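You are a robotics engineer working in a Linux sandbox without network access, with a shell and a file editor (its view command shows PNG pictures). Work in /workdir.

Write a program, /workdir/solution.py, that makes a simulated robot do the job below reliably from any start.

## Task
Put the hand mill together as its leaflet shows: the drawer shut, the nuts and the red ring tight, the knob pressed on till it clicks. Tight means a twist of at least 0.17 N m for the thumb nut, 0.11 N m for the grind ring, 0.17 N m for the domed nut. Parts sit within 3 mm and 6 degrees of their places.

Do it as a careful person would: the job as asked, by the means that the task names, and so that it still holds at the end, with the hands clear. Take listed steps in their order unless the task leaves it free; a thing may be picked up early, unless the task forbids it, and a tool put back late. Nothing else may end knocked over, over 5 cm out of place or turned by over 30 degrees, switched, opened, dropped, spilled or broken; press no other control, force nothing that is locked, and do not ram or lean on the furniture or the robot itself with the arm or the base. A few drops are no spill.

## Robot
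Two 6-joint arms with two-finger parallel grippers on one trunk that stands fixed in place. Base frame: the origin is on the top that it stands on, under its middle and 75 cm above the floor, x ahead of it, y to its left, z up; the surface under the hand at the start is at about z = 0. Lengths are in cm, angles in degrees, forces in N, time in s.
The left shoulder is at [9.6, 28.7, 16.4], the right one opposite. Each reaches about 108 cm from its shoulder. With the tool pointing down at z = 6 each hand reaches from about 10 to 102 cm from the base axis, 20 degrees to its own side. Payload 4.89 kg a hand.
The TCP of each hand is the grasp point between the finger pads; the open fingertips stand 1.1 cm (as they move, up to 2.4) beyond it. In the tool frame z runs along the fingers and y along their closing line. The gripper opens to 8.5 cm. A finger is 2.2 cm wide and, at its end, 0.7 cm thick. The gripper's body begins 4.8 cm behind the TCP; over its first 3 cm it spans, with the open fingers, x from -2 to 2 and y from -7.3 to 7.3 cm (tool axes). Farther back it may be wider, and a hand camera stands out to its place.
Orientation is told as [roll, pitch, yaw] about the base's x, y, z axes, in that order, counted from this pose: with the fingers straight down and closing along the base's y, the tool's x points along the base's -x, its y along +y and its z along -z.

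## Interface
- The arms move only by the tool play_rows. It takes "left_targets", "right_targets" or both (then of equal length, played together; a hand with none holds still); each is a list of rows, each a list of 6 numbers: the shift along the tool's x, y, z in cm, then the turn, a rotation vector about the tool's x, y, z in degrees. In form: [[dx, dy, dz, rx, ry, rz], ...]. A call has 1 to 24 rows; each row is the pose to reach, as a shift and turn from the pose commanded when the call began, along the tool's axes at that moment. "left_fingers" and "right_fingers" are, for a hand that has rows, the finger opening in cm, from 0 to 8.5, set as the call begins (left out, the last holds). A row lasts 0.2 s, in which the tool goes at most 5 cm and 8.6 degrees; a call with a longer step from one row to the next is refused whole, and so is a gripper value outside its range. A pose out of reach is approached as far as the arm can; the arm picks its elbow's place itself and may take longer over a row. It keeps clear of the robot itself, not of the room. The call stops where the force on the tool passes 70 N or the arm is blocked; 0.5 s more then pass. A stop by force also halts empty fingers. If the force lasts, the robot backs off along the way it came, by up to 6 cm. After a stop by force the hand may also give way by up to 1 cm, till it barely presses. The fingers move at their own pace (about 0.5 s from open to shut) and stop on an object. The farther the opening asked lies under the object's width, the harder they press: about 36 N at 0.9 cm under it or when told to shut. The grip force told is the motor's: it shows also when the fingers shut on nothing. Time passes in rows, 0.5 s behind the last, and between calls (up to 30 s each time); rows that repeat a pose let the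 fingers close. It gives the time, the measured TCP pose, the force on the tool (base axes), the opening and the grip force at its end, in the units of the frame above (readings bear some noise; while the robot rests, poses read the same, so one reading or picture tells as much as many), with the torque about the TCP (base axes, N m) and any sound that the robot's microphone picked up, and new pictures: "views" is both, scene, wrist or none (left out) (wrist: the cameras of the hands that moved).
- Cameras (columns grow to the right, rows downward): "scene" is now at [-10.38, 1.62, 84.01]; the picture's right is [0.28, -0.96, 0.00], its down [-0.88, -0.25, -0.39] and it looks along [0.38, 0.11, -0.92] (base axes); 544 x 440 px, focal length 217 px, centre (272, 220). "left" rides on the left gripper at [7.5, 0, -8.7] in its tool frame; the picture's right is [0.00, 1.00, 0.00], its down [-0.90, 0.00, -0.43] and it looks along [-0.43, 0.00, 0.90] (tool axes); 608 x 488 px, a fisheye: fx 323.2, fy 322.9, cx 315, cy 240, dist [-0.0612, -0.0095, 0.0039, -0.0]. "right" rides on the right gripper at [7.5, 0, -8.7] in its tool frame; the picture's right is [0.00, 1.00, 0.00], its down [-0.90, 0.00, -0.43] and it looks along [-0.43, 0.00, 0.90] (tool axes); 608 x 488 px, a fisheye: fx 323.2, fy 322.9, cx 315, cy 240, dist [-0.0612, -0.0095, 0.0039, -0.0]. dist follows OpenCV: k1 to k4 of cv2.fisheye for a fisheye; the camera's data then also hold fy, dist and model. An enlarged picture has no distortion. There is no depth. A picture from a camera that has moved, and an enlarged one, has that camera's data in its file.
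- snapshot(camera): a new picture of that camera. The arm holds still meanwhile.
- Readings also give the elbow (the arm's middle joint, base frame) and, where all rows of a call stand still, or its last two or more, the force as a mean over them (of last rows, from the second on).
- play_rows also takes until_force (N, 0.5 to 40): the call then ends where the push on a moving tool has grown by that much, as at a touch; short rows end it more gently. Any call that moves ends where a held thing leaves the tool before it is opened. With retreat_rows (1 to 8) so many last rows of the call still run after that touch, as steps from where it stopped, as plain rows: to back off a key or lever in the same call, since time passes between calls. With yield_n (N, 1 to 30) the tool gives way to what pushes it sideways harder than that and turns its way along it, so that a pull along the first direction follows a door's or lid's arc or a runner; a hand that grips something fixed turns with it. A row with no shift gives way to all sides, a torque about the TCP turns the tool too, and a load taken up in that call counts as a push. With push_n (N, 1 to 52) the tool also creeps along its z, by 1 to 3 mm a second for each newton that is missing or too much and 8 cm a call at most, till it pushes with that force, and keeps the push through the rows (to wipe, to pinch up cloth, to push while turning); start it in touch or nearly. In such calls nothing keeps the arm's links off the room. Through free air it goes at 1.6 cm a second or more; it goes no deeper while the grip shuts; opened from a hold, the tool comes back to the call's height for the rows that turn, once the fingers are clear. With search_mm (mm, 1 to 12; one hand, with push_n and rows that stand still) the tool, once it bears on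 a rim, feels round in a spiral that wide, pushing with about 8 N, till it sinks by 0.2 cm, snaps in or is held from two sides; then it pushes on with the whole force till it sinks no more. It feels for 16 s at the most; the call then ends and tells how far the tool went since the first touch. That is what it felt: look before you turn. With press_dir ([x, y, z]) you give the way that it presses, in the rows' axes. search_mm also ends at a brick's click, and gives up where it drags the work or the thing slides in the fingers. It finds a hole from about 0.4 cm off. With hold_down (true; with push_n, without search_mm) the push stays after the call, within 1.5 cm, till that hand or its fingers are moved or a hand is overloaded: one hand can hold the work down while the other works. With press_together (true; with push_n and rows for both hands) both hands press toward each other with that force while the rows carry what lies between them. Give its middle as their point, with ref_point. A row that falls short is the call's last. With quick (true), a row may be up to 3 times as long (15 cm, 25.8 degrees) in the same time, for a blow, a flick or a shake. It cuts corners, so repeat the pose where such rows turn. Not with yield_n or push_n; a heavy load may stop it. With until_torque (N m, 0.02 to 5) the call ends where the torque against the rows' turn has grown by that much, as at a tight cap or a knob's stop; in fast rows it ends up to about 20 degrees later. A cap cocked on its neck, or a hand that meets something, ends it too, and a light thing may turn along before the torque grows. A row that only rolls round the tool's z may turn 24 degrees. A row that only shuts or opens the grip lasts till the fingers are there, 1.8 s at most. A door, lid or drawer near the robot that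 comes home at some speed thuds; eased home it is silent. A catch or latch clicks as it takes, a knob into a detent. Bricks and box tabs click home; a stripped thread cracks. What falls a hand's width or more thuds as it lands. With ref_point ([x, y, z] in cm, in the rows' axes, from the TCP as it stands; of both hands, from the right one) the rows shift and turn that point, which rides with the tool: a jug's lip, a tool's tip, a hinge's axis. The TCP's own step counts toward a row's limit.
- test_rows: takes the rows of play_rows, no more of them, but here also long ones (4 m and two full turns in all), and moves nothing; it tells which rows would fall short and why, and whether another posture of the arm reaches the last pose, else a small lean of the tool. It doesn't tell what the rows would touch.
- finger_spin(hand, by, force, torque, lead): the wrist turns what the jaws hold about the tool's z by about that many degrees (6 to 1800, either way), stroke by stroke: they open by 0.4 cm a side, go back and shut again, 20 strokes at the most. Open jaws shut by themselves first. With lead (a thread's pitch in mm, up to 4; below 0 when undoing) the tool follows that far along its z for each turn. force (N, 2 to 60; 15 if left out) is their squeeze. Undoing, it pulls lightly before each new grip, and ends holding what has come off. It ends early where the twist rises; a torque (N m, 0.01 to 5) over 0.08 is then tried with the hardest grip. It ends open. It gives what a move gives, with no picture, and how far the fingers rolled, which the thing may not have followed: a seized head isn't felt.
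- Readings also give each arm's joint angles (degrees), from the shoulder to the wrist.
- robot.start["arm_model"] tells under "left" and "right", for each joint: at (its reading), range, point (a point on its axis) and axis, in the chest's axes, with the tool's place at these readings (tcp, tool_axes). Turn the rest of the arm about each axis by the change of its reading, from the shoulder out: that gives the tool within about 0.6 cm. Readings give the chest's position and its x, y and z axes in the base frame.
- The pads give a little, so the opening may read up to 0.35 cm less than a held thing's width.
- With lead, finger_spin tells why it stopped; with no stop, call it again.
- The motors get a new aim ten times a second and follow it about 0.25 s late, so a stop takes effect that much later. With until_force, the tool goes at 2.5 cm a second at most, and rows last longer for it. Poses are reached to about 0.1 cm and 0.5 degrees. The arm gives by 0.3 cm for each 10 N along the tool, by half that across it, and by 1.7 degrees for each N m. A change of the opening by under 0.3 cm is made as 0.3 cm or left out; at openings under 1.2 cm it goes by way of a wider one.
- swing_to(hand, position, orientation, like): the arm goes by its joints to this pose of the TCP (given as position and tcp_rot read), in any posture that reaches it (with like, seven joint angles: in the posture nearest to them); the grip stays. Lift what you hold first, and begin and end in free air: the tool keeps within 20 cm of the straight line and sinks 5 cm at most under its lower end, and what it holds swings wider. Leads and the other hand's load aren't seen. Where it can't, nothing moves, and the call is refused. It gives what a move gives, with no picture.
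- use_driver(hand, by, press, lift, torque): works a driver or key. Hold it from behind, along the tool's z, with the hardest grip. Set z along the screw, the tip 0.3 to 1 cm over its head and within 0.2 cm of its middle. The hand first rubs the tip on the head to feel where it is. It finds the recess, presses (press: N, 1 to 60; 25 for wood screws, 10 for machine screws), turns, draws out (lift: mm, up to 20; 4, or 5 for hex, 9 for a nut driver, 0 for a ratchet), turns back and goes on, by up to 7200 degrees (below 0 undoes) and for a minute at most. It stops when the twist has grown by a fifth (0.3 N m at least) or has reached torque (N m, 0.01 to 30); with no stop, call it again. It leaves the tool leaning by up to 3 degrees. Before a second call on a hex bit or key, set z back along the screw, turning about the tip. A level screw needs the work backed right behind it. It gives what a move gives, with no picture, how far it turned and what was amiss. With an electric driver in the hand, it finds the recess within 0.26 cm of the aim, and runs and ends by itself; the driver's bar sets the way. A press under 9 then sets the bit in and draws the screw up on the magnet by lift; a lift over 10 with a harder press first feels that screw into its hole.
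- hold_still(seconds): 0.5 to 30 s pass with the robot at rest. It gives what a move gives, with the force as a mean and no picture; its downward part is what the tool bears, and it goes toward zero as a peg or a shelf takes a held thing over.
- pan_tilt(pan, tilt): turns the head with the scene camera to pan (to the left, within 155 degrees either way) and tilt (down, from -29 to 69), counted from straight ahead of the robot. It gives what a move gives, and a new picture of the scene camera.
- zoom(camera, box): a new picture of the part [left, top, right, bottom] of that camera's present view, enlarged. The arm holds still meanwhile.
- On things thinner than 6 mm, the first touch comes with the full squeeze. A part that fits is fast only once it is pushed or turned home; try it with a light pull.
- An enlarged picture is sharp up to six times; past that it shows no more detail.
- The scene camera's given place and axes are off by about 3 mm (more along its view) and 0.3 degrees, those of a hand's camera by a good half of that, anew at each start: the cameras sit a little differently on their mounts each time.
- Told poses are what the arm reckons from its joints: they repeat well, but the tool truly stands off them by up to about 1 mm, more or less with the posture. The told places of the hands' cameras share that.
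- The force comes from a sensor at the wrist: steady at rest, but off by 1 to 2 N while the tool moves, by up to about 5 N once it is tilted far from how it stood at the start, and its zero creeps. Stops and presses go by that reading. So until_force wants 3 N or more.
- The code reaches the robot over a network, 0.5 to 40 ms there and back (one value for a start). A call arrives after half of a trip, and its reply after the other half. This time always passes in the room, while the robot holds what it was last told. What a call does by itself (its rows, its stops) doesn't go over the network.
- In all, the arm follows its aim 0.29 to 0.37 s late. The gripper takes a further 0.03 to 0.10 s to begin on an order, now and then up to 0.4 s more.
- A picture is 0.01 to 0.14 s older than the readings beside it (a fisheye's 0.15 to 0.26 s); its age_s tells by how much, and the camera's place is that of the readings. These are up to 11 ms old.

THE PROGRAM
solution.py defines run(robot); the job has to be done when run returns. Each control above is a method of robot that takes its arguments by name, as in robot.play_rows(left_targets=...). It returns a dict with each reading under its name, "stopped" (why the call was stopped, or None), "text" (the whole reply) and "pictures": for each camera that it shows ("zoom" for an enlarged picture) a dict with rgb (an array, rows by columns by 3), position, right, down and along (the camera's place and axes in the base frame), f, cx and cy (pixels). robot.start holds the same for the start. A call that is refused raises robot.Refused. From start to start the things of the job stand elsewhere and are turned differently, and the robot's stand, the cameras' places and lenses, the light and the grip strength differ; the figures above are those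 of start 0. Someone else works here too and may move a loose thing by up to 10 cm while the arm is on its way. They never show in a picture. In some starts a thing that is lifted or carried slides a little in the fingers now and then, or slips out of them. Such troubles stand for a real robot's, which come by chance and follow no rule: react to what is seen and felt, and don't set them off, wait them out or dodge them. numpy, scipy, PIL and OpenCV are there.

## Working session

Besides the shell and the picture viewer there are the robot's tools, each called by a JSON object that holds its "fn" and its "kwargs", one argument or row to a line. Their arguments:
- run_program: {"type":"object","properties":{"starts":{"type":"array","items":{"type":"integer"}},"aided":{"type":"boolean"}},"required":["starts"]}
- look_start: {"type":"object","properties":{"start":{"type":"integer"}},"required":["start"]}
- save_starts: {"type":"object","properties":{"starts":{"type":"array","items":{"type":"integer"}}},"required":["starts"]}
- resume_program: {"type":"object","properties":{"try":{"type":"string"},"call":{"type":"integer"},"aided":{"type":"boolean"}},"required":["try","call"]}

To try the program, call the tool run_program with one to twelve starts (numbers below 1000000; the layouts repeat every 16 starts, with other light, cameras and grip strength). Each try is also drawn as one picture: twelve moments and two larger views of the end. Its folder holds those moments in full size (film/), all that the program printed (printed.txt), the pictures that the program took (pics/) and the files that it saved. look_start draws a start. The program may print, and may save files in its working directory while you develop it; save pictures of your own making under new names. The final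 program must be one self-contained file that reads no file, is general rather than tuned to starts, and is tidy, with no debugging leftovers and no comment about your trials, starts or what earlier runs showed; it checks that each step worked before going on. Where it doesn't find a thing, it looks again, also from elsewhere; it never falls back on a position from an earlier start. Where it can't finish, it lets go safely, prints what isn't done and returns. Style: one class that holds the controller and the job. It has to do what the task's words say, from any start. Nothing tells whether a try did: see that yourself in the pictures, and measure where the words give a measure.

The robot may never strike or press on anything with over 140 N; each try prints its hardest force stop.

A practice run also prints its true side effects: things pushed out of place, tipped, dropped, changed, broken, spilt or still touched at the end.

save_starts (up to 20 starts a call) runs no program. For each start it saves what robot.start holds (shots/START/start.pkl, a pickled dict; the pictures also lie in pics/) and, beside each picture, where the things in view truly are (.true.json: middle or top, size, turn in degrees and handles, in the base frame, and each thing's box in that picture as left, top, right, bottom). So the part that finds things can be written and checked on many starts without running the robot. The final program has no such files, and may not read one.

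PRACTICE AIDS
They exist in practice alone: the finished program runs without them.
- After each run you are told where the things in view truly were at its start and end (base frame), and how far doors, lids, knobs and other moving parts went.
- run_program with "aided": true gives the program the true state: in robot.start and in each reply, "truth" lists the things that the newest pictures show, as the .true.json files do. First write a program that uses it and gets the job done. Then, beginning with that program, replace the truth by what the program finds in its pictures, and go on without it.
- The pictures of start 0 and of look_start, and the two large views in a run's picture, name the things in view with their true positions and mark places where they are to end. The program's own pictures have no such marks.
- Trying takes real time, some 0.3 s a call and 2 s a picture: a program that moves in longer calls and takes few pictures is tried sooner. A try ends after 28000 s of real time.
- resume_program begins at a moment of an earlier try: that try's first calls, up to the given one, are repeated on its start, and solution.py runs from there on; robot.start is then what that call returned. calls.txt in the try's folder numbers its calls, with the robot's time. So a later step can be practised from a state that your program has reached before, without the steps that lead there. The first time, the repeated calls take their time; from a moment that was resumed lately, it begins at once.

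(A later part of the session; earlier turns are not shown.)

```bash
cd /workdir && cat src/20_fit.py src/25_find.py
```

```text
    # ---------------------------------------------------------------- pictures
    def view_of(self, camera, shot):
        axes = Rotation.from_matrix(np.column_stack([shot["right"], shot["down"], shot["along"]])).as_matrix()
        told = frame(shot["position"], axes)
        view = Record(camera=camera, rgb=shot["rgb"], told=told, pose=told @ self.mount[camera], dist=shot.get("dist"),
                      f=np.array([shot["f"], shot.get("fy", shot["f"])]), centre=np.array([shot["cx"], shot["cy"]]),
                      layers={}, tool=told @ inverse(HAND_CAMERA))
        balls = np.vstack([self.body("left"), self.body("right"), BASES, MAST[:4]])
        rays = balls[:, :3] - told[:3, 3]
        lengths, corners = np.linalg.norm(rays, axis=1), sight(view, np.multiply(shot["rgb"].shape[1::-1], [[0], [0.5], [1]]))
        spans = np.degrees(np.arcsin(np.minimum((balls[:, 3] + 0.3) / lengths, 1)))
        field = angle(corners, corners[1]).max() + 5
        view.balls = balls[(lengths > balls[:, 3] + 2.2) & (angle(rays, corners[1]) < field + spans)]
        view.held = {thing.name: (thing.form, self.tool(hand) @ thing.grip, 0.15)
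                     for hand, thing in self.load.items() if thing}
        view.grey = self.table_colour(view)
        return view

    def table_colour(self, view):
        """The table's grey as this camera gives it, taken anew from each picture that shows much of the table."""
        points = grid_round((30, 8), (20, 34), 1.5)
        points = points[self.in_sight(view, points, [])]
        if len(points) > 350:
            colours = sample(view.rgb, project(view, points)[None])[0] + 1.0
            plain = colours[(np.abs(np.diff(np.log(colours))) < 0.2).all(1)]
            if len(plain) > 150:
                self.grey[view.camera] = np.median(plain, 0)
        return self.grey[view.camera]

    def picture(self, camera, points=None):
        """A new picture: the whole view, or enlarged round these points."""
        if points is None:
            return self.view_of(camera, self.call("snapshot", camera=camera)["pictures"][camera])
        lens = self.lens[camera]
        if camera in HANDS:
            lens.pose = self.tool(camera) @ HAND_CAMERA @ self.mount[camera]
        pixels, size = project(lens, points), np.array(lens.rgb.shape[1::-1])
        half = np.clip(np.ptp(pixels, axis=0).max() * 0.55 + 12, 45, 210)
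        middle = np.clip((pixels.min(0) + pixels.max(0)) / 2, half, size - half)
        box = [int(edge) for edge in (*(middle - half), *(middle + half))]
        return self.view_of(camera, self.call("zoom", camera=camera, box=box)["pictures"]["zoom"])

    def screens(self, *without):
        """The things that may hide others, as posed shapes."""
        return [(thing.form, thing.pose, -0.12) for name, thing in self.things.items()
                if name not in without and thing.grip is None]

    @staticmethod
    def layer(view, level):
        """The picture halved level times and smoothed, with the table's grey as its unit."""
        if level not in view.layers:
            image = view.rgb.astype(np.float32)
            for _ in range(level):
                image = cv2.resize(image, None, fx=0.5, fy=0.5, interpolation=cv2.INTER_AREA)
            view.layers[level] = cv2.GaussianBlur(image, (0, 0), 0.8) / view.grey.astype(np.float32)
        return view.layers[level]

    @staticmethod
    def unscreened(eye, points, balls, screens):
        """Which points have none of these balls and posed shapes between them and the eye."""
        middle = points.mean(0)
        size = np.linalg.norm(points - middle, axis=1).max()
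        seen = ~behind(balls[covers(balls, middle[None], eye, size + 0.1)[0]], points, eye, 0.1)
        for form, pose, margin in screens:
            near = seen & behind(np.append(carry(pose, form.middle), form.size)[None], points, eye, max(margin, 0))
            if near.any():
                seen[near] = ~hidden(form, pose, points[near], eye, margin)
        return seen

    def in_sight(self, view, points, screens):
        """Which points the picture shows."""
        eye, pixels = view.pose[:3, 3], project(view, points)
        seen = ((pixels > 2) & (pixels < np.array(view.rgb.shape[1::-1]) - 2)).all(-1)
        seen &= unit(points - eye) @ view.pose[:3, 2] > 0.6
        if seen.any():
            seen[seen] = self.unscreened(eye, points[seen], view.balls, screens)
        return seen

    # ---------------------------------------------------------------- fitting shapes to edges
    def outline(self, form, pose, view, screens=()):
        """Points of the shape's edges that the view shows, and the step along the edge at each."""
        rows = form.edges
        toward = carry(inverse(pose), view.pose[:3, 3]) - rows[:, :3]
        one, two = dot(toward, rows[:, 6:9]) > 0, dot(toward, rows[:, 9:12]) > 0
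        rows = rows[(one != two) | (one & (rows[:, 12] > 0))]
        points = carry(pose, rows[:, :3])
        own = [(form, pose, -0.015)] * (len(form.solids) > 1)
        seen = self.in_sight(view, points, [*own, *screens, *(held for held in view.held.values() if held[0] is not form)])
        return points[seen], rows[seen, 3:6] @ pose[:3, :3].T

    def edge_equations(self, form, pose, view, reach, screens, pivot):
        """For each edge point: how a shift and a turn of the shape move it across the edge in the picture,
        how far off the picture's edge lies (both in cm), how clear that edge is, and the length it stands for."""
        points, steps = self.outline(form, pose, view, screens)
        if len(points) < 4:
            return np.zeros((0, 6)), np.zeros(0), np.zeros(0), np.zeros(0)
        pixels = project(view, points)
        moves = np.stack([project(view, points + 0.01 * axis) - pixels for axis in (X, Y, Z)], -1) / 0.01
        along = np.einsum("nij,nj->ni", moves, steps)
        across = unit(along[:, ::-1] * [1, -1])
        slopes = np.einsum("ni,nij->nj", across, moves)
        scale = np.linalg.norm(slopes, axis=1) + 1e-6
        level = int(np.clip(np.log2(reach * np.median(scale) / 4), 0, 3))
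        span = max(reach * np.median(scale) / 2 ** level, 2.0)
        offsets = np.arange(-np.ceil(span) - 2, np.ceil(span) + 2.1, 0.5)
        lines = pixels[:, None] / 2 ** level + offsets[:, None] * across[:, None]
        side = 1.5 * across[:, None, ::-1] * [1, -1]
        values = sum(sample(self.layer(view, level), lines + k * side) for k in (-1, 0, 1)) / 3
        strength = np.linalg.norm(values[:, 3:] - values[:, :-3], axis=-1)
        before, here, after = strength[:, :-2], strength[:, 1:-1], strength[:, 2:]
        places = offsets[1:-4] + 0.75 + 0.25 * (after - before) / np.maximum(2 * here - before - after, 1e-6)
        contrast = here / (values[:, 2:-3].mean(-1) + 0.3)
        clear = (here >= before) * (here > after) * contrast ** 2 / (contrast ** 2 + 0.08 ** 2)
        best = np.arange(len(points)), (clear * np.sqrt(contrast) * np.exp(-np.minimum(places / span, 9) ** 2)).argmax(1)
        slopes /= scale[:, None]
        return (np.hstack([slopes, np.radians(np.cross(points - pivot, slopes))]),
                np.clip(places[best], -99, 99) * 2 ** level / scale, clear[best], np.linalg.norm(along, axis=1) / scale)

    def fit(self, form, pose, views, give, reaches, screens=(), axes=np.eye(3), about=(0, 0, 0), mount_give=(0,) * 6):
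        """Draws the pose to the edges in the views. give: how freely it may shift along the axes and turn about
        them, round its point about; mount_give: the same for the camera on its mount.
        Returns the pose and the share of its edges that are seen there."""
        basis, mount = np.kron(np.eye(2), axes) * give, np.diag(mount_give)
        total, share = np.zeros(12), 0.0
        for reach in reaches:
            parts, pivot = [], carry(pose, about)
            for view in views:
                slopes, *rest = self.edge_equations(form, pose, view, reach, screens, pivot)
                lever = np.radians(np.cross(pivot - view.pose[:3, 3], slopes[:, :3]))
                camera = -np.hstack([slopes[:, :3], slopes[:, 3:] + lever]) @ np.kron(np.eye(2), view.pose[:3, :3])
                parts.append([np.hstack([slopes @ basis, camera @ mount]), *rest])
            slopes, gaps, clear, lengths = (np.concatenate(p) for p in zip(*parts))
            if len(gaps) < 8:
                return pose, 0.0
            step = np.zeros(12)
            for width in (1.0, 0.5, 0.3):
                near = 1 / (1 + ((gaps - slopes @ step) / (width * reach)) ** 2) ** 2
                weights = clear * near * np.sqrt(lengths) / (0.5 * reach) ** 2
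                step = np.linalg.solve((slopes.T * weights) @ slopes + np.eye(12), slopes.T @ (weights * gaps) - total)
            share = (clear * lengths) @ (np.abs(gaps - slopes @ step) < 0.6 * reach) / lengths.sum()
            total += step
            move, slip = basis @ step[:6], mount @ step[6:]
            pose = shifted(turned(pose, move[3:], pivot), move[:3])
            for view in views:
                view.pose = view.pose @ frame(slip[:3], slip[3:])
        return pose, share

    # ---------------------------------------------------------------- close looks
    def vantage(self, points, near, without=(), others=(), hands=HANDS):
        """A hand and a pose from which its camera sees the points well, and not as the other views do."""
        target, obstacles = (points.min(0) + points.max(0)) / 2, self.obstacles()
        options, points = [], points[::len(points) // 40 + 1]
        for hand in hands:
            poses, costs = [], []
            for yaw, lean, more in itertools.product(range(0, 360, 20), (0, -14, 14), (0, 5, 11, 19)):
                poses.append(looking_at(target, near + more, yaw, lean))
                way = target - carry(poses[-1], HAND_CAMERA[:3, 3])
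                costs.append(more / 12 + abs(lean) / 40 + 0.3 * self.is_parked(hand) + max(target[1] * MIRROR[hand][1], 0) / 80
                             + sum(max(42 - angle(way, target - view.pose[:3, 3]), 0) / 10 for view in others))
            joints = joints_for(hand, poses)
            costs += np.abs(joints - self.joints(hand)).max(1) / 250 + strain(joints)
            options += [(cost, hand, pose, row) for cost, pose, row in zip(costs, poses, joints) if np.isfinite(cost)]
        best, lowest = None, np.inf
        for cost, hand, pose, joints in sorted(options, key=lambda option: option[0]):
            if cost >= lowest:
                break
            other = self.parked(OTHER[hand])[1]
            if self.room(hand, joints[None], 8.5, obstacles, None, other)[0] > 1.5:
                balls = np.vstack([arm_at(hand, joints)[1], other, BASES, MAST[:4]])
                cost += 5 * (1 - self.unscreened(carry(pose, HAND_CAMERA[:3, 3]), points, balls, self.screens(*without)).mean())
                if cost < lowest:
                    best, lowest = (hand, pose), cost
        if best is None:
            raise RuntimeError("there is no place to look from")
        return best

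    def look(self, points, near, without=(), others=(), hands=HANDS):
        """An enlarged picture of the points by one of the hands."""
        hand, pose = self.vantage(points, near, without, others, hands)
        self.park(OTHER[hand])
        self.travel(hand, pose, 8.5)
        return self.picture(hand, points)

    def calibrate(self, hand):
        """Finds how the hand's camera sits on its mount, from views all round the case."""
        case, views = self.things["case"], []
        self.park(OTHER[hand])
        for yaw, lean in ((-140, -18), (-70, 5), (0, -25), (70, 0), (140, -18)):
            for far, less, turn in itertools.product((24, 31), (1, 0.4, -0.3), (0, 20, -20)):
                pose = looking_at(carry(case.pose, DECK * Z), far, yaw + turn, lean * less)
                if self.room(hand, joints_for(hand, [pose]), 8.5, self.obstacles(), None, self.body(OTHER[hand]))[0] > 1.5:
                    self.travel(hand, pose, 8.5)
                    views.append(self.picture(hand, carry(case.pose, case.form.corners)))
                    break
        give = (1, 1, 0.03, 0.05, 0.05, 3)
        pose, _ = self.fit(case.form, case.pose, views, give, (0.9, 0.6, 0.4), self.screens("case"))
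        pose, share = self.fit(case.form, flat(pose), views, give, (0.4, 0.3, 0.2, 0.15, 0.1, 0.08, 0.06),
                               self.screens("case"), mount_give=(0.2, 0.2, 0.2, 0.25, 0.25, 0.25))
        self.trace("calibrated", case, views, pose, share)
        if len(views) < 3 or share < 0.35:
            raise RuntimeError(f"the {hand} camera could not be checked on the case")
        self.mount[hand] = inverse(views[0].told) @ views[0].pose
        self.move_case(pose)

    def move_case(self, pose):
        """Notes the case's pose, and with it those of the parts on it."""
        change = pose @ inverse(self.things["case"].pose)
        for thing in self.things.values():
            if thing.fitted or thing.name == "case":
                thing.pose = change @ thing.pose


    # ---------------------------------------------------------------- finding things
    def paint_maps(self, view):
        """How much the pixels of the halved picture look like each paint. Grey ones have to stand out as well."""
        if "paints" not in view.layers:
            image = cv2.resize(view.rgb, None, fx=0.5, fy=0.5, interpolation=cv2.INTER_AREA)
            logs = np.log((image + 2.0) / (view.grey + 2)).astype(np.float32)
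            colours = np.dstack([-np.diff(logs), logs.mean(-1)])
            window = int(np.clip(2 * view.f[0] / view.pose[2, 3], 4, 90)) * 2 + 1
            change = logs - np.log((cv2.medianBlur(image, window) + 2.0) / (view.grey + 2))
            fine = cv2.GaussianBlur(np.log(view.rgb.mean(-1, dtype=np.float32) + 2), (0, 0), max(window / 70, 0.7))
            specks = cv2.morphologyEx(fine, cv2.MORPH_TOPHAT, np.ones((window // 6 * 2 + 1,) * 2))
            specks = cv2.GaussianBlur(np.clip(specks - 0.05, 0, 0.4), (0, 0), window / 14)[::2, ::2]
            marks = {"steel": ramp(specks, 0, 0.08), "ivory": ramp(specks, 0, 0.08), "white": ramp(change[..., 2], 0.1, 0.4),
                     "black": ramp(-change.mean(-1), 0.05, 0.25)}
            maps = [np.exp(-0.5 * (((colours - row[:3]) / row[3:]) ** 2).sum(-1)) * marks.get(paint, 1)
                    for paint, row in PAINTS.items()]
            view.layers["paints"] = np.array([cv2.GaussianBlur(one, (0, 0), 0.8) for one in maps], np.float16)
        return view.layers["paints"]

    def open_map(self, view, name):
        """Which pixels of the halved picture show neither the robot nor a known thing, the board apart."""
        size = self.paint_maps(view).shape[:0:-1]
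        pixels = np.stack(np.meshgrid(*(np.arange(3, 2 * length, 6) for length in size)), -1)
        points, eye = at_height(view, pixels, 0).reshape(-1, 3), view.pose[:3, 3]
        if "robot" not in view.layers:
            view.layers["robot"] = ~behind(view.balls, points, eye, 0.3) & (unit(points - eye) @ view.pose[:3, 2] > 0.6)
        screens = [(form, pose, 0.5) for form, pose, _ in [*self.screens(name, "board"), *view.held.values()]]
        shown = view.layers["robot"] & self.unscreened(eye, points, view.balls[:0], screens)
        return np.pad(cv2.resize(shown.reshape(pixels.shape[:2]).astype(np.uint8), size), 1)

    def resemblance(self, probes, poses, views, masks, picks=slice(None)):
        """For each pose: how much better the colours suit the thing on it than round it."""
        points, normals, paints, on = (rows[picks] for rows in vars(probes).values())
        sums = np.zeros((2, len(poses), len(points)))
        for view, mask in zip(views, masks):
            toward = view.pose[:3, 3] - poses[:, :3, 3]
            near = np.flatnonzero(unit(toward) @ view.pose[:3, 2] < -0.4)
            turns, toward = poses[near, :3, :3], toward[near]
            pixels = project(view, points @ turns.transpose(0, 2, 1) + poses[near, None, :3, 3]) / 2
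            u, v = np.clip(pixels + 1, 0, np.array(mask.shape[::-1]) - 1).astype(int).transpose(2, 0, 1)
            sharp = np.minimum(view.f[0] / np.linalg.norm(toward, axis=1, keepdims=True) / 8, 1)
            weights = mask[v, u] * ramp((unit(toward)[:, None] @ turns)[:, 0] @ normals.T, -0.1, 0.3) * sharp
            sums[0, near] += weights * np.pad(self.paint_maps(view), ((0, 0), (1, 1), (1, 1)))[paints, v, u]
            sums[1, near] += weights
        inside, outside = (sums[0][:, part].sum(1) / (sums[1][:, part].sum(1) + 0.2 * part.sum() + 1e-6) for part in (on, ~on))
        return inside - outside

    def support(self, points, margin=0.0):
        """The height of what these points lie over: the board, grown by the margin, or the table."""
        if "board" not in self.things:
            return np.zeros(np.shape(points)[:-1])
        local = carry(inverse(self.things["board"].pose), points)
        return BOARD_TOP * (np.abs(local[..., :2]) < SHAPES["board"].corners.max(0)[:2] + margin).all(-1)

    def guesses(self, name, kind, views, places, count):
        """The poses on these places that suit the colours best, with their scores."""
        tilt, size = tilts_of(kind)[0], SHAPES[kind].size
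        probes, masks = probes_of(kind, tilt), [self.open_map(view, name) for view in views]
        places = places + np.outer(self.support(places) * (size < 8), Z)
        places = places[self.unscreened(1000 * Z, places + 0.5 * Z, MAST[:1], self.screens(name))]
        yaws = [0] if kind == "leaflet" or kind in BANDS and not any(tilt) else range(0, 360, 12)

        def lying(yaw):
            return resting(kind, tilt, yaw) + np.pad(places[:, :, None], ((0, 0), (0, 1), (3, 0)))
        central = np.argsort(np.linalg.norm(carry(resting(kind, tilt), probes.points)[:, :2], axis=1) + 99 * ~probes.on)[:8]
        rough = self.resemblance(probes, lying(0), views, masks, central)
        places = places[np.argsort(-rough)[:4000 // len(yaws) + 500]]
        poses = np.vstack([lying(yaw) for yaw in yaws])
        scores, middles, found = self.resemblance(probes, poses, views, masks), np.tile(places, (len(yaws), 1)), []
        while len(found) < count and scores.max() > 0.03:
            best = scores.argmax()
            found.append((scores[best], poses[best]))
            scores[np.linalg.norm(middles - middles[best], axis=1) < size + 0.5] = 0
        return found

    def agreement(self, form, pose, views, screens, blur, shifts=np.zeros((1, 3))):
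        """For each shift of the pose: how much of the shape's outline runs along edges in the views."""
        total = np.zeros(len(shifts))
        for view in views:
            points, steps = self.outline(form, pose, view, screens)
            if len(points) < 4:
                continue
            moves = (project(view, points[0] + 0.01 * np.eye(3)) - project(view, points[0])) / 0.01
            scale = np.linalg.norm(moves) / 2 ** 0.5
            level = int(scale > 25)
            key = "edges", level, max(round(blur * scale / 2 ** level), 0.6)
            if key not in view.layers:
                image = self.layer(view, level)
                slope = (cv2.Sobel(image, -1, 1, 0) + 1j * cv2.Sobel(image, -1, 0, 1)) / (image.mean(-1, keepdims=True) + 0.3)
                grain = (slope ** 2).sum(-1) / ((np.abs(slope) ** 2).sum(-1) + Q[0] ** 2)
                view.layers[key] = cv2.GaussianBlur(np.dstack([grain.real, grain.imag]), (0, 0), key[2])
            pixels = project(view, points)
            along = (project(view, points + steps) - pixels) @ [1, 1j] / scale
            across = -along ** 2 / (np.abs(along) + 1e-9)
            grain = sample(view.layers[key], (pixels + (shifts @ moves)[:, None]) / 2 ** level)
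            total += grain[..., 0] @ across.real + grain[..., 1] @ across.imag - Q[1] * np.abs(along).sum()
        return total / len(views) / (2 * np.pi * form.size)

    def recognise(self, name, kind, views, guess):
        """How the thing near the guess lies, from close views."""
        form, screens, place, starts, found = SHAPES[kind], self.screens(name), carry(guess, SHAPES[kind].middle), [], []
        heights = {float(self.support(place, margin)) for margin in (-1.5, 1.0)}
        for tilt in tilts_of(kind):
            loose = np.linalg.norm(tilt) % 180 > 1 or kind == "crank" and any(tilt)
            yaws = (range(0, 360, 22 if loose else 360) if kind in BANDS else
                    yaw_of(guess) + np.add.outer(np.arange(0, 360, 90), (-5, -2, 0, 2, 5)).flatten())
            for height, yaw in itertools.product(heights, yaws):
                pose = resting(kind, tilt, yaw, (*place[:2], height))
                shifts = np.vstack([grid_round((0, 0), 1.3, 0.12) + up * Z for up in (0, 0.25)[:1 + loose]])
                scores = self.agreement(form, pose, views, screens, 0.06, shifts)
                starts.append((loose, scores.max(), shifted(pose, shifts[scores.argmax()])))
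        for loose, count in ((False, 5), (True, 8)):
            spin = 0 if kind in BANDS and not loose else 5
            give = (0.3, 0.3, 0.3, 10, 10, spin) if loose else (0.3, 0.3, 0.02, 0.1, 0.1, spin)
            for _, _, pose in sorted((one for one in starts if one[0] == loose), key=lambda one: -one[1])[:count]:
                pose, share = self.fit(form, pose, views, give, (0.2, 0.15, 0.1, 0.1, 0.07, 0.06), screens, about=form.middle)
                found.append(Record(pose=pose, share=share, loose=loose, score=self.agreement(form, pose, views, screens, 0)[0]))
        return sorted(found, key=lambda one: -one.score)
```

```bash
cd /workdir && cat src/40_grip.py src/50_mount.py dev/common.py dev/tail.py dev/mock.py dev/sv.py dev/off.py dev/two.sh dev/build.sh
```

```text
    # ---------------------------------------------------------------- taking hold
    def station(self, hand, poses, width, opening, obstacles, limit):
        """The best of these tool poses to come straight down to, and its cost if that is under the limit."""
        joints = joints_for(hand, poses)
        costs = np.nan_to_num(strain(joints) + np.abs(joints[:, 5] - self.joints(hand)[5]) / 900, nan=np.inf)
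        order = [k for k in np.argsort(costs) if costs[k] < limit]
        shut = frame((0, 0, fingertip(width) - fingertip(opening)))
        best, other = None, self.parked(OTHER[hand])[1]
        for k, room in zip(order, self.room(hand, joints_for(hand, poses[order] @ shut), opening, obstacles, None, other)):
            if room > 0.11 and costs[k] < limit:
                above = [shifted(poses[k], up * Z) for up in (0.6, 1.3, 2.2, 3.5, 5, 6.5, 8, 10, 12.5)]
                room = self.room(hand, joints_for(hand, above), opening, obstacles, None, other).min()
                cost = costs[k] + 4 * max(0.45 - room, 0)
                if room > 0.11 and cost < limit:
                    best, limit = poses[k], cost
        return best, limit

    def plan(self, thing, goals, steepest=180, hands=HANDS):
        """A grip that serves both to take the thing and to set it down at one of the goals, or None."""
        starts, options = thing.pose @ likenesses(thing.kind), []
        for grip in grips_of(thing.kind):
            if abs(grip.lean) <= steepest:
                ends = [(poses @ grip.pose) for poses in (starts, goals)]
                ends = [poses[(poses[:, 2, 2] < -0.45)] for poses in ends]
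                ends = [poses[(placed(poses, gripper_balls(round(grip.width, 1))[::3]) @ [0, 0, 1, -1]).min(1) > 0.1]
                        for poses in ends]
                if all(len(poses) for poses in ends):
                    options.append((grip.cost + sum(angle(poses[:, :3, 2], -Z).min() for poses in ends) / 70, grip, ends))
        here, there = self.obstacles(), self.obstacles([thing.name])
        best, lowest = None, np.inf
        for cost, grip, ends in sorted(options, key=lambda option: option[0]):
            for hand, play in itertools.product(hands, (1.5, 0.7)):
                base = cost + (play < 1) * 0.7 + max(thing.pose[1, 3] * MIRROR[hand][1], 0) / 80
                if base < lowest:
                    opening = min(grip.width + play, 8.5)
                    put, put_cost = self.station(hand, ends[1], grip.width, min(grip.width + 0.7, 8.5), there, lowest - base)
                    if put is not None:
                        take, take_cost = self.station(hand, ends[0], grip.width, opening, here, lowest - base - put_cost)
                        if take is not None:
                            lowest = base + put_cost + take_cost
                            best = Record(hand=hand, grip=grip, take=take, put=put, opening=opening)
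            if cost > lowest - 0.4:
                break
        return best

    def take(self, thing, plan):
        """Picks the thing up after a last look at it."""
        hand, grip = plan.hand, plan.grip
        self.park(OTHER[hand])
        self.travel(hand, shifted(plan.take, 6.5 * Z), plan.opening)
        view = self.picture(hand, carry(thing.pose, thing.form.corners))
        give = (0.3, 0.3, 0.02, 0.1, 0.1, 0 if thing.kind in BANDS else 2)
        pose, share = self.fit(thing.form, thing.pose, [view], give, (0.3, 0.15, 0.08, 0.06), self.screens(thing.name))
        self.trace("last look", thing, [view], pose, share)
        if share < 0.3:
            raise RuntimeError(f"the {thing.name} is not where it was")
        goal, thing.pose = pose @ inverse(thing.pose) @ plan.take, pose
        self.glide(hand, shifted(goal, (min(thing.form.size, 2.0) + 1.0) * Z), 2.0)
        if self.glide(hand, goal, 0.4, until_force=9):
            raise RuntimeError(f"the fingers met something at the {thing.name}")
        self.set_fingers(hand, 0)
        if abs(self.opening(hand) - grip.width + 0.1) > 0.35:
            raise RuntimeError(f"the fingers missed the {thing.name}")
        thing.grip, thing.pinch = inverse(grip.pose), grip.point
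        thing.grip[:3, 3] += (carry(inverse(self.tool(hand)) @ goal, carry(thing.grip, grip.point))
                              - carry(thing.grip, grip.point)) * [1, 0, 1]
        self.load[hand], thing.fitted = thing, False
        self.nudge(hand, 1.5 * Z, 0.5)
        self.nudge(hand, 5 * Z, 1.5)

    def check_hold(self, hand):
        """Looks how the thing sits in the fingers."""
        thing = self.load[hand]
        view = self.picture(hand, carry(self.tool(hand) @ thing.grip, thing.form.corners))
        give = (0.2, 0.02, 0.05, 0.1, 0.3 if thing.form.size < 2 else 2, 0 if thing.kind in BANDS else 0.5)
        pose, share = self.fit(thing.form, view.tool @ thing.grip, [view], give, (0.3, 0.2, 0.1, 0.06, 0.05),
                               axes=view.tool[:3, :3], about=thing.pinch)
        self.trace("in hand", thing, [view], pose, share, view.tool @ thing.grip, view.tool)
        thing.grip = inverse(view.tool) @ pose

    def let_go(self, hand, play=0.7):
        thing = self.load[hand]
        self.set_fingers(hand, self.opening(hand) + play)
        thing.pose, thing.grip, self.load[hand] = self.tool(hand) @ thing.grip, None, None

    # ---------------------------------------------------------------- bringing parts to the mill
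    def find_mill(self, hand, near, key):
        """Looks at the mill from about this tool pose, so that the key point shows, and corrects the mill's pose."""
        case, load = self.things["case"], self.load[hand]
        marks = np.vstack([key + 0.7 * heading(np.arange(0, 360, 45)),
                           carry(case.pose, [(x, y, DECK) for x in (-6.4, 0, 6.4) for y in (-6.4, 0, 6.4)]),
                           carry(case.pose, [(x, 0, POST_TIP) for x in (-POST, POST)])])
        obstacles, other, best, lowest = self.obstacles(), self.body(OTHER[hand]), None, np.inf
        for up, back in itertools.product((0, 3, 6, 10), (0, 3, 6, 9, -3, -6, -9)):
            pose = shifted(near, up * Z - back * unit(near[:3, 0] * [1, 1, 0]))
            view = Record(**{**vars(self.lens[hand]), "pose": pose @ HAND_CAMERA})
            view.balls = placed(pose, gripper_balls(round(self.opening(hand), 1))[:-8])
            seen = self.in_sight(view, marks, [(load.form, pose @ load.grip, 0.3)] if load else [])
            cost = 3 * (1 - seen[:8].mean()) + 2 * (1 - seen[8:].mean()) + (up + abs(back)) / 25
            if cost < lowest and self.room(hand, joints_for(hand, [pose]), self.opening(hand), obstacles,
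                                           self.carried(hand), other)[0] > 0.8:
                best, lowest = pose, cost
        if best is None:
            raise RuntimeError(f"the {hand} hand has no place to see the mill from")
        self.travel(hand, best)
        view = self.picture(hand, marks)
        pose, share = self.fit(case.form, case.pose, [view], (0.5, 0.5, 0.03, 0.03, 0.03, 2),
                               (0.6, 0.35, 0.2, 0.12, 0.08, 0.06), self.screens("case"))
        self.trace("mill", case, [view], pose, share)
        if share < 0.25:
            raise RuntimeError("the mill is not where it was")
        self.move_case(pose)
        spindle = self.things["spindle"]
        if spindle.fitted:
            pose, share = self.fit(spindle.form, spindle.pose, [view], (0.03, 0.03, 0.02, 1.5, 1.5, 0),
                                   (0.6, 0.4, 0.25, 0.15, 0.08, 0.06), self.screens("spindle"), about=0.5 * Z)
            self.trace("tip", spindle, [view], pose, share)
            spindle.pose = pose
        return view

    def lower(self, hand, goal, step=0.15):
        """Takes the held part toward the goal till it meets something. Returns how far it stays above it."""
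        thing = self.load[hand]
        self.glide(hand, goal @ inverse(thing.grip), step, until_force=4)
        return (self.tool(hand) @ thing.grip)[2, 3] - goal[2, 3]

    def feel(self, hand, push=8, width=3):
        """Lets the held part feel round for its hole."""
        self.play(hand, [self.aim[hand]] * 2, push_n=push, search_mm=width,
                  press_dir=[float(v) for v in -self.aim[hand][2, :3]])


    def roll(self, hand, degrees, step, fingers=None, wait=0, **options):
        """Turns the tool about its own axis, clockwise from above, after the fingers have had so many rows."""
        start, count = self.aim[hand], int(abs(degrees) / step) + 1
        turns = [start @ frame(turn=degrees * (k + 1) / count * Z) for k in range(count)]
        return self.play(hand, [start] * wait + turns, fingers, **options)

    def twist(self, hand):
        return self.now[hand + "_ft_torque"][2]

    def screw(self, hand, thing, seat, middle, span, wanted):
        """Runs a part that rests on its thread down to its seat, stroke by stroke, and tightens it.
        Returns the turns that it made and the greatest twist felt."""
        width, turned_by, height = BANDS[thing.kind][1], 0, thing.pose[2, 3]
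        self.glide(hand, hand_pose(carry(flat(thing.pose, height), (0.5 + fingertip(width)) * Z), middle + span / 2), 1.0)
        zero, sunk = self.twist(hand), 0
        while turned_by < (height - seat + 0.35) * 3600:
            start, last = self.aim[hand], turned_by + span > (height - seat - 0.1) * 3600
            stopped = self.roll(hand, span, 9 if last else 23, 0, 3, until_torque=0.08)
            done = turn_of(inverse(start) @ self.aim[hand])[2]
            turned_by += done
            self.brief(hand, f"stroke {turned_by:.0f}")
            if stopped:
                break
            self.roll(hand, -done, 23, width + 0.8, 2)
            if min(turned_by / 3600, height - seat) - sunk > 0.1:
                self.nudge(hand, -0.1 * Z)
                sunk += 0.1
        self.roll(hand, -done, 23, width + 0.8, 3)
        zero = self.twist(hand)
        self.set_fingers(hand, 0)
        felt = []
        while len(felt) < span / 4 and max(felt, default=0) < wanted:
            self.roll(hand, 4, 5)
            felt.append(self.twist(hand) - zero)
        self.say("felt", np.array(felt), zero)
        self.set_fingers(hand, width + 0.8)
        return turned_by / 360, max(felt)
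def inspect(b, name, hand=None):
    t = b.things[name]; hand = hand or ("left" if t.pose[1, 3] > 5 or t.pose[0, 3] < 25 else "right"); b.park(OTHER[hand])
    views = b.look_closely(hand, carry(t.pose, t.form.corners), [name])
    pose, share = b.fit(t.form, t.pose, views, (.5, .5, .1, .3, .3, 0 if t.kind in BANDS else 3), (.4, .25, .15, .08, .06), b.screens(name))
    b.trace("inspect", t, views, pose, share); t.pose = flat(pose, t.pose[2, 3])
def fetch(b, name, seat, entry, steepest=180, tipz=None, hands=HANDS):
    """returns hand and the part's pose (in case axes) for its seat"""
    t = b.things[name]; inspect(b, name); C = b.things["case"].pose
    plan = b.plan(t, C @ seat @ likenesses(t.kind), steepest, hands); h = plan.hand
    b.say("plan", name, h, "lean", plan.grip.lean, "cost", plan.grip.cost, show(plan.take), show(plan.put))
    seat = inverse(C) @ plan.put @ inverse(plan.grip.pose)
    b.take(t, plan); b.check_hold(h); b.brief(h, "held")
    b.find_mill(h, shifted(plan.put, (entry - seat[2, 3] + 2) * Z), carry(C, (*seat[:2, 3], entry))); b.check_hold(h)
    return h, b.things["case"].pose @ seat
def down_on(b, h, goal, entry, on_spindle, below=.4):
    t = b.load[h]; top = shifted(goal, (entry + .4 - goal[2, 3]) * Z)
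    if on_spindle: top[:2, 3] = carry(b.things["spindle"].pose, 12.8 * Z)[:2]
    b.travel(h, shifted(top, 1 * Z) @ inverse(t.grip)); b.glide(h, top @ inverse(t.grip), .5)
    left = b.lower(h, shifted(goal, -below * Z), .2) - below; b.call("hold_still", seconds=.5); b.brief(h, f"lowered {t.name} {left:.2f} z={(b.tool(h) @ t.grip)[2, 3]:.2f}")
    return left
def release(b, h, up=13):
    t = b.load[h]; b.let_go(h); t.fitted = True; b.nudge(h, up * Z, 1.5); b.set_fingers(h, 8.5); b.tell(t.kind, "case", "spindle", camera=h)


# ======================= development only
import sys, os, pickle, json, time, traceback
sys.path.insert(0, "/workdir/dev")
np.set_printoptions(suppress=True, linewidth=200, precision=2)
KIND = {"mill case": "case", "grounds drawer": "drawer", "mill spindle": "spindle", "cone burr": "cone", "ring burr": "burr", "bean hopper": "hopper", "bearing bridge": "bridge", "mill spring": "spring", "mill crank": "crank", "thumb nut": "nut", "grind ring": "ring", "domed nut": "dome", "crank knob": "knob", "spring collar": "collar", "mill parts board": "board"}
def truth_pose(t):
    k = KIND[t["name"]]; yaw = t["yaw"]
    p = frame(turn=yaw * Z); p[:3, 3] = np.array(t["centre"]) - p[:3, :3] @ SHAPES[k].middle
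    p[2, 3] = t["foot_top_z"][0]
    return p
def show(pose):
    return f"[{pose[0,3]:.2f} {pose[1,3]:.2f} {pose[2,3]:.2f} y{yaw_of(pose):.1f} t{angle(pose[:3,2],Z):.1f}]"
class Dev(MillBuilder):
    count = 0; shots = 0; t0 = time.time()
    def call(self, control, **a):
        r = MillBuilder.call(self, control, **a); self.count += 1
        if "truth" in r: self.truth = r["truth"]
        if r["stopped"] and "as was asked" not in r["stopped"]: print("  STOP", self.count, control, r["stopped"][:200])
        for l in r["text"].splitlines():
            if l.startswith("heard") or "out of reach" in l or "short" in l: print("  NOTE", self.count, l[:200])
        return r
    def say(self, *a): print(f"#{self.count} {self.now['time_s']:.0f}s/{time.time()-self.t0:.0f}", *a, flush=True)
    def brief(self, h, tag=""):
        r = self.now
        extra = [l for l in r["text"].split("\n") if not l.startswith(("left_", "right_", "chest", "head", "time_s")) and "joints allow" not in l]
        self.say(tag, r[h + "_position"], r[h + "_tcp_rot"], "F", r[h + "_ft_force"], "T", r[h + "_ft_torque"], "o", r[h + "_opening"], r[h + "_grasp_force"], *extra)
    def draw(self, view, items, tag):
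        im = (255 * np.clip(view.rgb / 255 * 1.2, 0, 1) ** .8).astype(np.uint8)
        for form, pose, screens in items:
            P, _ = self.outline(form, pose, view, screens)
            for u, v in project(view, P) - .5: cv2.circle(im, (int(u * 16), int(v * 16)), 18, (0, 255, 0), -1, cv2.LINE_AA, 4)
        self.shots += 1; os.makedirs("dbg", exist_ok=True)
        cv2.imwrite(f"dbg/{self.shots:03d}_{self.count}_{tag.replace(' ', '_')}.jpg", im[:, :, ::-1])
    def trace(self, tag, thing, views, pose, share, before=None, axes=np.eye(4), form=None):
        before = thing.pose if before is None else before
        self.say(tag, thing.name, show(pose), f"share {share:.2f} moved", (pose[:3, 3] - before[:3, 3]) @ axes[:3, :3], turn_of(pose @ inverse(before)) @ axes[:3, :3])
        for v in views: self.draw(v, [(form or thing.form, pose, self.screens(thing.name))], tag + " " + thing.name)
        if KEEP:
            for v in views: v.layers = {}
            pickle.dump(dict(tag=tag, name=thing.name, kind=thing.kind, views=views, pose=pose, before=before, things={n: (t.kind, t.pose) for n, t in self.things.items() if t.grip is None}), open(f"dbg/{self.shots:03d}.pkl", "wb"))
    def tell(self, *names, camera="scene"):
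        self.call("snapshot", camera=camera)
        for t in self.truth:
            if KIND.get(t["name"]) in names: print("     truth", KIND[t["name"]], t["centre"], t["yaw"], t["tilt"], t["foot_top_z"])
    def seed(self, start):
        T = json.load(open(f"/workdir/dev/truth/{start % 16}.json")); walls = []
        for t in T:
            k = KIND.get(t["name"])
            if k:
                n = k if k != "nut" else "nut2" if "nut1" in self.things and np.linalg.norm(self.things["nut1"].pose[:2, 3] - t["centre"][:2]) > 1 else "nut1"
                self.things[n] = new_thing(n, k, truth_pose(t))
            if "leaflet" in t["name"]:
                x, y, _ = t["centre"]
                walls += [(x - 9.65 + 13.4 * s, y + v, 26.5 * s) for s in np.linspace(0, 1, 30) for v in np.arange(-21, 21.1, 1)]
                if "mill" in t["name"]: walls += [(x + 10, v, z) for v in range(-60, 80, 3) for z in range(0, 90, 3)]
        if not any(t["name"] == "hand mill leaflet" for t in T): walls += [(54.55 + 13.4 * s, v, 26.5 * s) for s in np.linspace(0, 1, 30) for v in np.arange(-70, 42, 1)] + [(74, v, z) for v in range(-60, 80, 3) for z in range(0, 90, 3)]
        if "board" not in self.things: self.things["board"] = new_thing("board", "board", frame((34.8, -11.5, 0), -90 * Z))
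        self.walls = np.array(walls + [(x, -54, z) for x in range(-20, 80, 3) for z in range(0, 90, 3)] + [(x, y, 12.5) for x in range(20, 50) for y in min(t.pose[1, 3] for t in self.things.values()) - np.arange(6.5, 20)])
    def save(self, tag):
        state = {k: v for k, v in self.__dict__.items() if k not in ("robot", "now", "truth")}
        pickle.dump(state, open(f"state_{tag}.pkl", "wb")); self.say("SAVED", tag)
    def restore(self, path):
        self.__dict__.update(pickle.load(open("/workdir/runs/" + path, "rb")))
        for t in self.things.values(): t.form = SHAPES[t.kind]
        for h in HANDS: self.aim[h] = between(self.tool(h), self.aim[h], 1.0) if gap(self.tool(h), self.aim[h])[0] < .15 else self.tool(h)
def revive(robot, path):
    if "pictures" not in robot.start or len(robot.start["pictures"]) < 3: robot.start["pictures"] = {}
    if "left_position" not in robot.start: robot.start.update(robot.hold_still(seconds=0.5)); robot.start["pictures"] = {}
    b = Dev(robot); b.restore(path); return b
def which(robot):
    T = [t for t in robot.start["truth"] if t["name"] in KIND]
    for s in range(16):
        U = json.load(open(f"/workdir/dev/truth/{s}.json"))
        if all(any(u["name"] == t["name"] and np.abs(np.subtract(u["centre"], t["centre"])).max() < .35 for u in U) for t in T): return s
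KEEP = True
"""kinematic stand-in for the robot, for planning tests"""
import pickle, numpy as np
from scipy.spatial.transform import Rotation
class Mock:
    class Refused(Exception): pass
    def __init__(s, ns, start=0):
        s.ns = ns; s.start = pickle.load(open(f"/workdir/shots/{start % 16}/start.pkl", "rb")); s.now = dict(s.start); s.now.pop("pictures")
        s.pose = {h: ns["frame"](s.now[h + "_position"], Rotation.from_euler("xyz", s.now[h + "_tcp_rot"], degrees=True).as_matrix() * [-1, 1, -1]) for h in ("left", "right")}
        s.width = {h: 0 for h in s.pose}; s.log = []
    def put(s, h, P):
        s.pose[h] = P; j = s.ns["joints_for"](h, [P])[0]
        s.now[h + "_position"] = P[:3, 3].round(2); s.now[h + "_tcp_rot"] = Rotation.from_matrix(P[:3, :3] * [-1, 1, -1]).as_euler("xyz", degrees=True).round(2)
        if np.isfinite(j).all(): s.now[h + "_joint angles"] = np.insert(j, 2, 0)
        else: print("   MOCK: out of joint range", h, P[:3, 3])
    def reply(s, **k): return {**s.now, "stopped": None, "text": "", **k}
    def play_rows(s, **a):
        for h in s.pose:
            rows = a.get(h + "_targets")
            if rows:
                assert 1 <= len(rows) <= 24
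                P0 = prev = s.pose[h]
                for r in rows:
                    P = P0 @ s.ns["frame"](r[:3], r[3:]); d, t = s.ns["gap"](prev, P)
                    assert d <= 5 and (t <= 8.6 or t <= 24 and d < 1e-4), (d, t)
                    prev = P; s.log.append((h, P, s.now[h + "_opening"]))
                s.put(h, P); s.now["time_s"] += .5 + .2 * len(rows)
                if a.get(h + "_fingers") is not None: s.now[h + "_opening"] = max(a[h + "_fingers"], s.width[h])
        return s.reply()
    def hold_still(s, seconds): s.now["time_s"] += seconds + .5; return s.reply()
    def shot(s, camera):
        p = dict(s.start["pictures"][camera])
        if camera != "scene":
            P = s.pose[camera] @ s.ns["HAND_CAMERA"]; p.update(right=P[:3, 0], down=P[:3, 1], along=P[:3, 2], position=P[:3, 3])
        return p
    def snapshot(s, camera): return s.reply(pictures={camera: s.shot(camera)})
    def zoom(s, camera, box): return s.reply(pictures={"zoom": s.shot(camera)})
    def pan_tilt(s, pan, tilt): return s.snapshot("scene")
exec(open('/workdir/dev/off.py').read())
def load(s):
    f=glob.glob(f'/workdir/runs/0*_start{16+s}/survey.pkl')[-1]; return pickle.load(open(f,'rb'))
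def true_things(d):
    out={}
    for t in d['truth']:
        k=KIND.get(t['name'])
        if k:
            n=k if k!='nut' else 'nut2' if 'nut1' in out else 'nut1'
            out[n]=new_thing(n,k,truth_pose(t)); out[n].tilt=t['tilt']; out[n].centre=np.array(t['centre'])
    return out
LAY=[s for s in range(16) if glob.glob(f'/workdir/runs/0*_start{16+s}/survey.pkl')]
def rect(v,P): return sample(v.rgb,project(v,P))
def regrey(views):
    b.grey={c:np.full(3,105.) for c in b.mount}
    for v in views: v.layers={}; v.grey=b.table_colour(v)
def leaflets(d): return {f'leaflet{k}':new_thing(f'leaflet{k}','leaflet',resting('leaflet',tilts_of('leaflet')[0],t['yaw']+90,(t['centre'][0]-2.95,t['centre'][1],0))) for k,t in enumerate(t for t in d['truth'] if 'leaflet' in t['name'])}
def mid(kind,pose): return carry(pose,SHAPES[kind].middle)
def load_close(s):
    d=pickle.load(open(glob.glob(f'/workdir/runs/0*_start{32+s}/close.pkl')[-1],'rb')); d['truth']=json.load(open(f'/workdir/dev/truth/{s}.json'))
    regrey(d['start'])
    for vs in d['close'].values():
        for v in vs: v.layers={}; v.grey=b.grey[v.camera]
    return d
CLOSE=[3,4,6,8,10,12,14,15]
"""offline access to the program's code"""
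import glob,sys; sys.path.insert(0,'/workdir/dev')
exec("".join(open(f).read() for f in sorted(glob.glob('/workdir/src/[0-8]*.py')))+open('/workdir/dev/tail.py').read())
from sheet import sheet
def blank(cls=None):
    b=object.__new__(cls or Dev); b.things={}; b.load=dict.fromkeys(HANDS); b.walls=np.zeros((0,3)); b.mount={c:np.eye(4) for c in (*HANDS,'scene')}; b.now={'time_s':0}; return b
b=blank()
def drawn(view,items,gain=1.25,r=18):
    im=(255*np.clip(view.rgb/255*gain,0,1)**.8).astype(np.uint8)
    for form,pose in items:
        for u,v in project(view,b.outline(form,pose,view)[0])-.5: cv2.circle(im,(int(u*16),int(v*16)),r,(0,255,0),-1,cv2.LINE_AA,4)
    return im
#!/bin/bash
export OMP_NUM_THREADS=1 OPENBLAS_NUM_THREADS=1; cd /workdir; f=$1; shift; python $f 0 "$@" > /tmp/o0 2>&1 & python $f 1 "$@" > /tmp/o1 2>&1; wait; cat /tmp/o0 /tmp/o1
#!/bin/bash
# dev/build.sh exp.py : development build with the given run script
cd /workdir; cat src/[0-8]*.py dev/tail.py $1 > solution.py; python -c "import ast;ast.parse(open('solution.py').read())"
```

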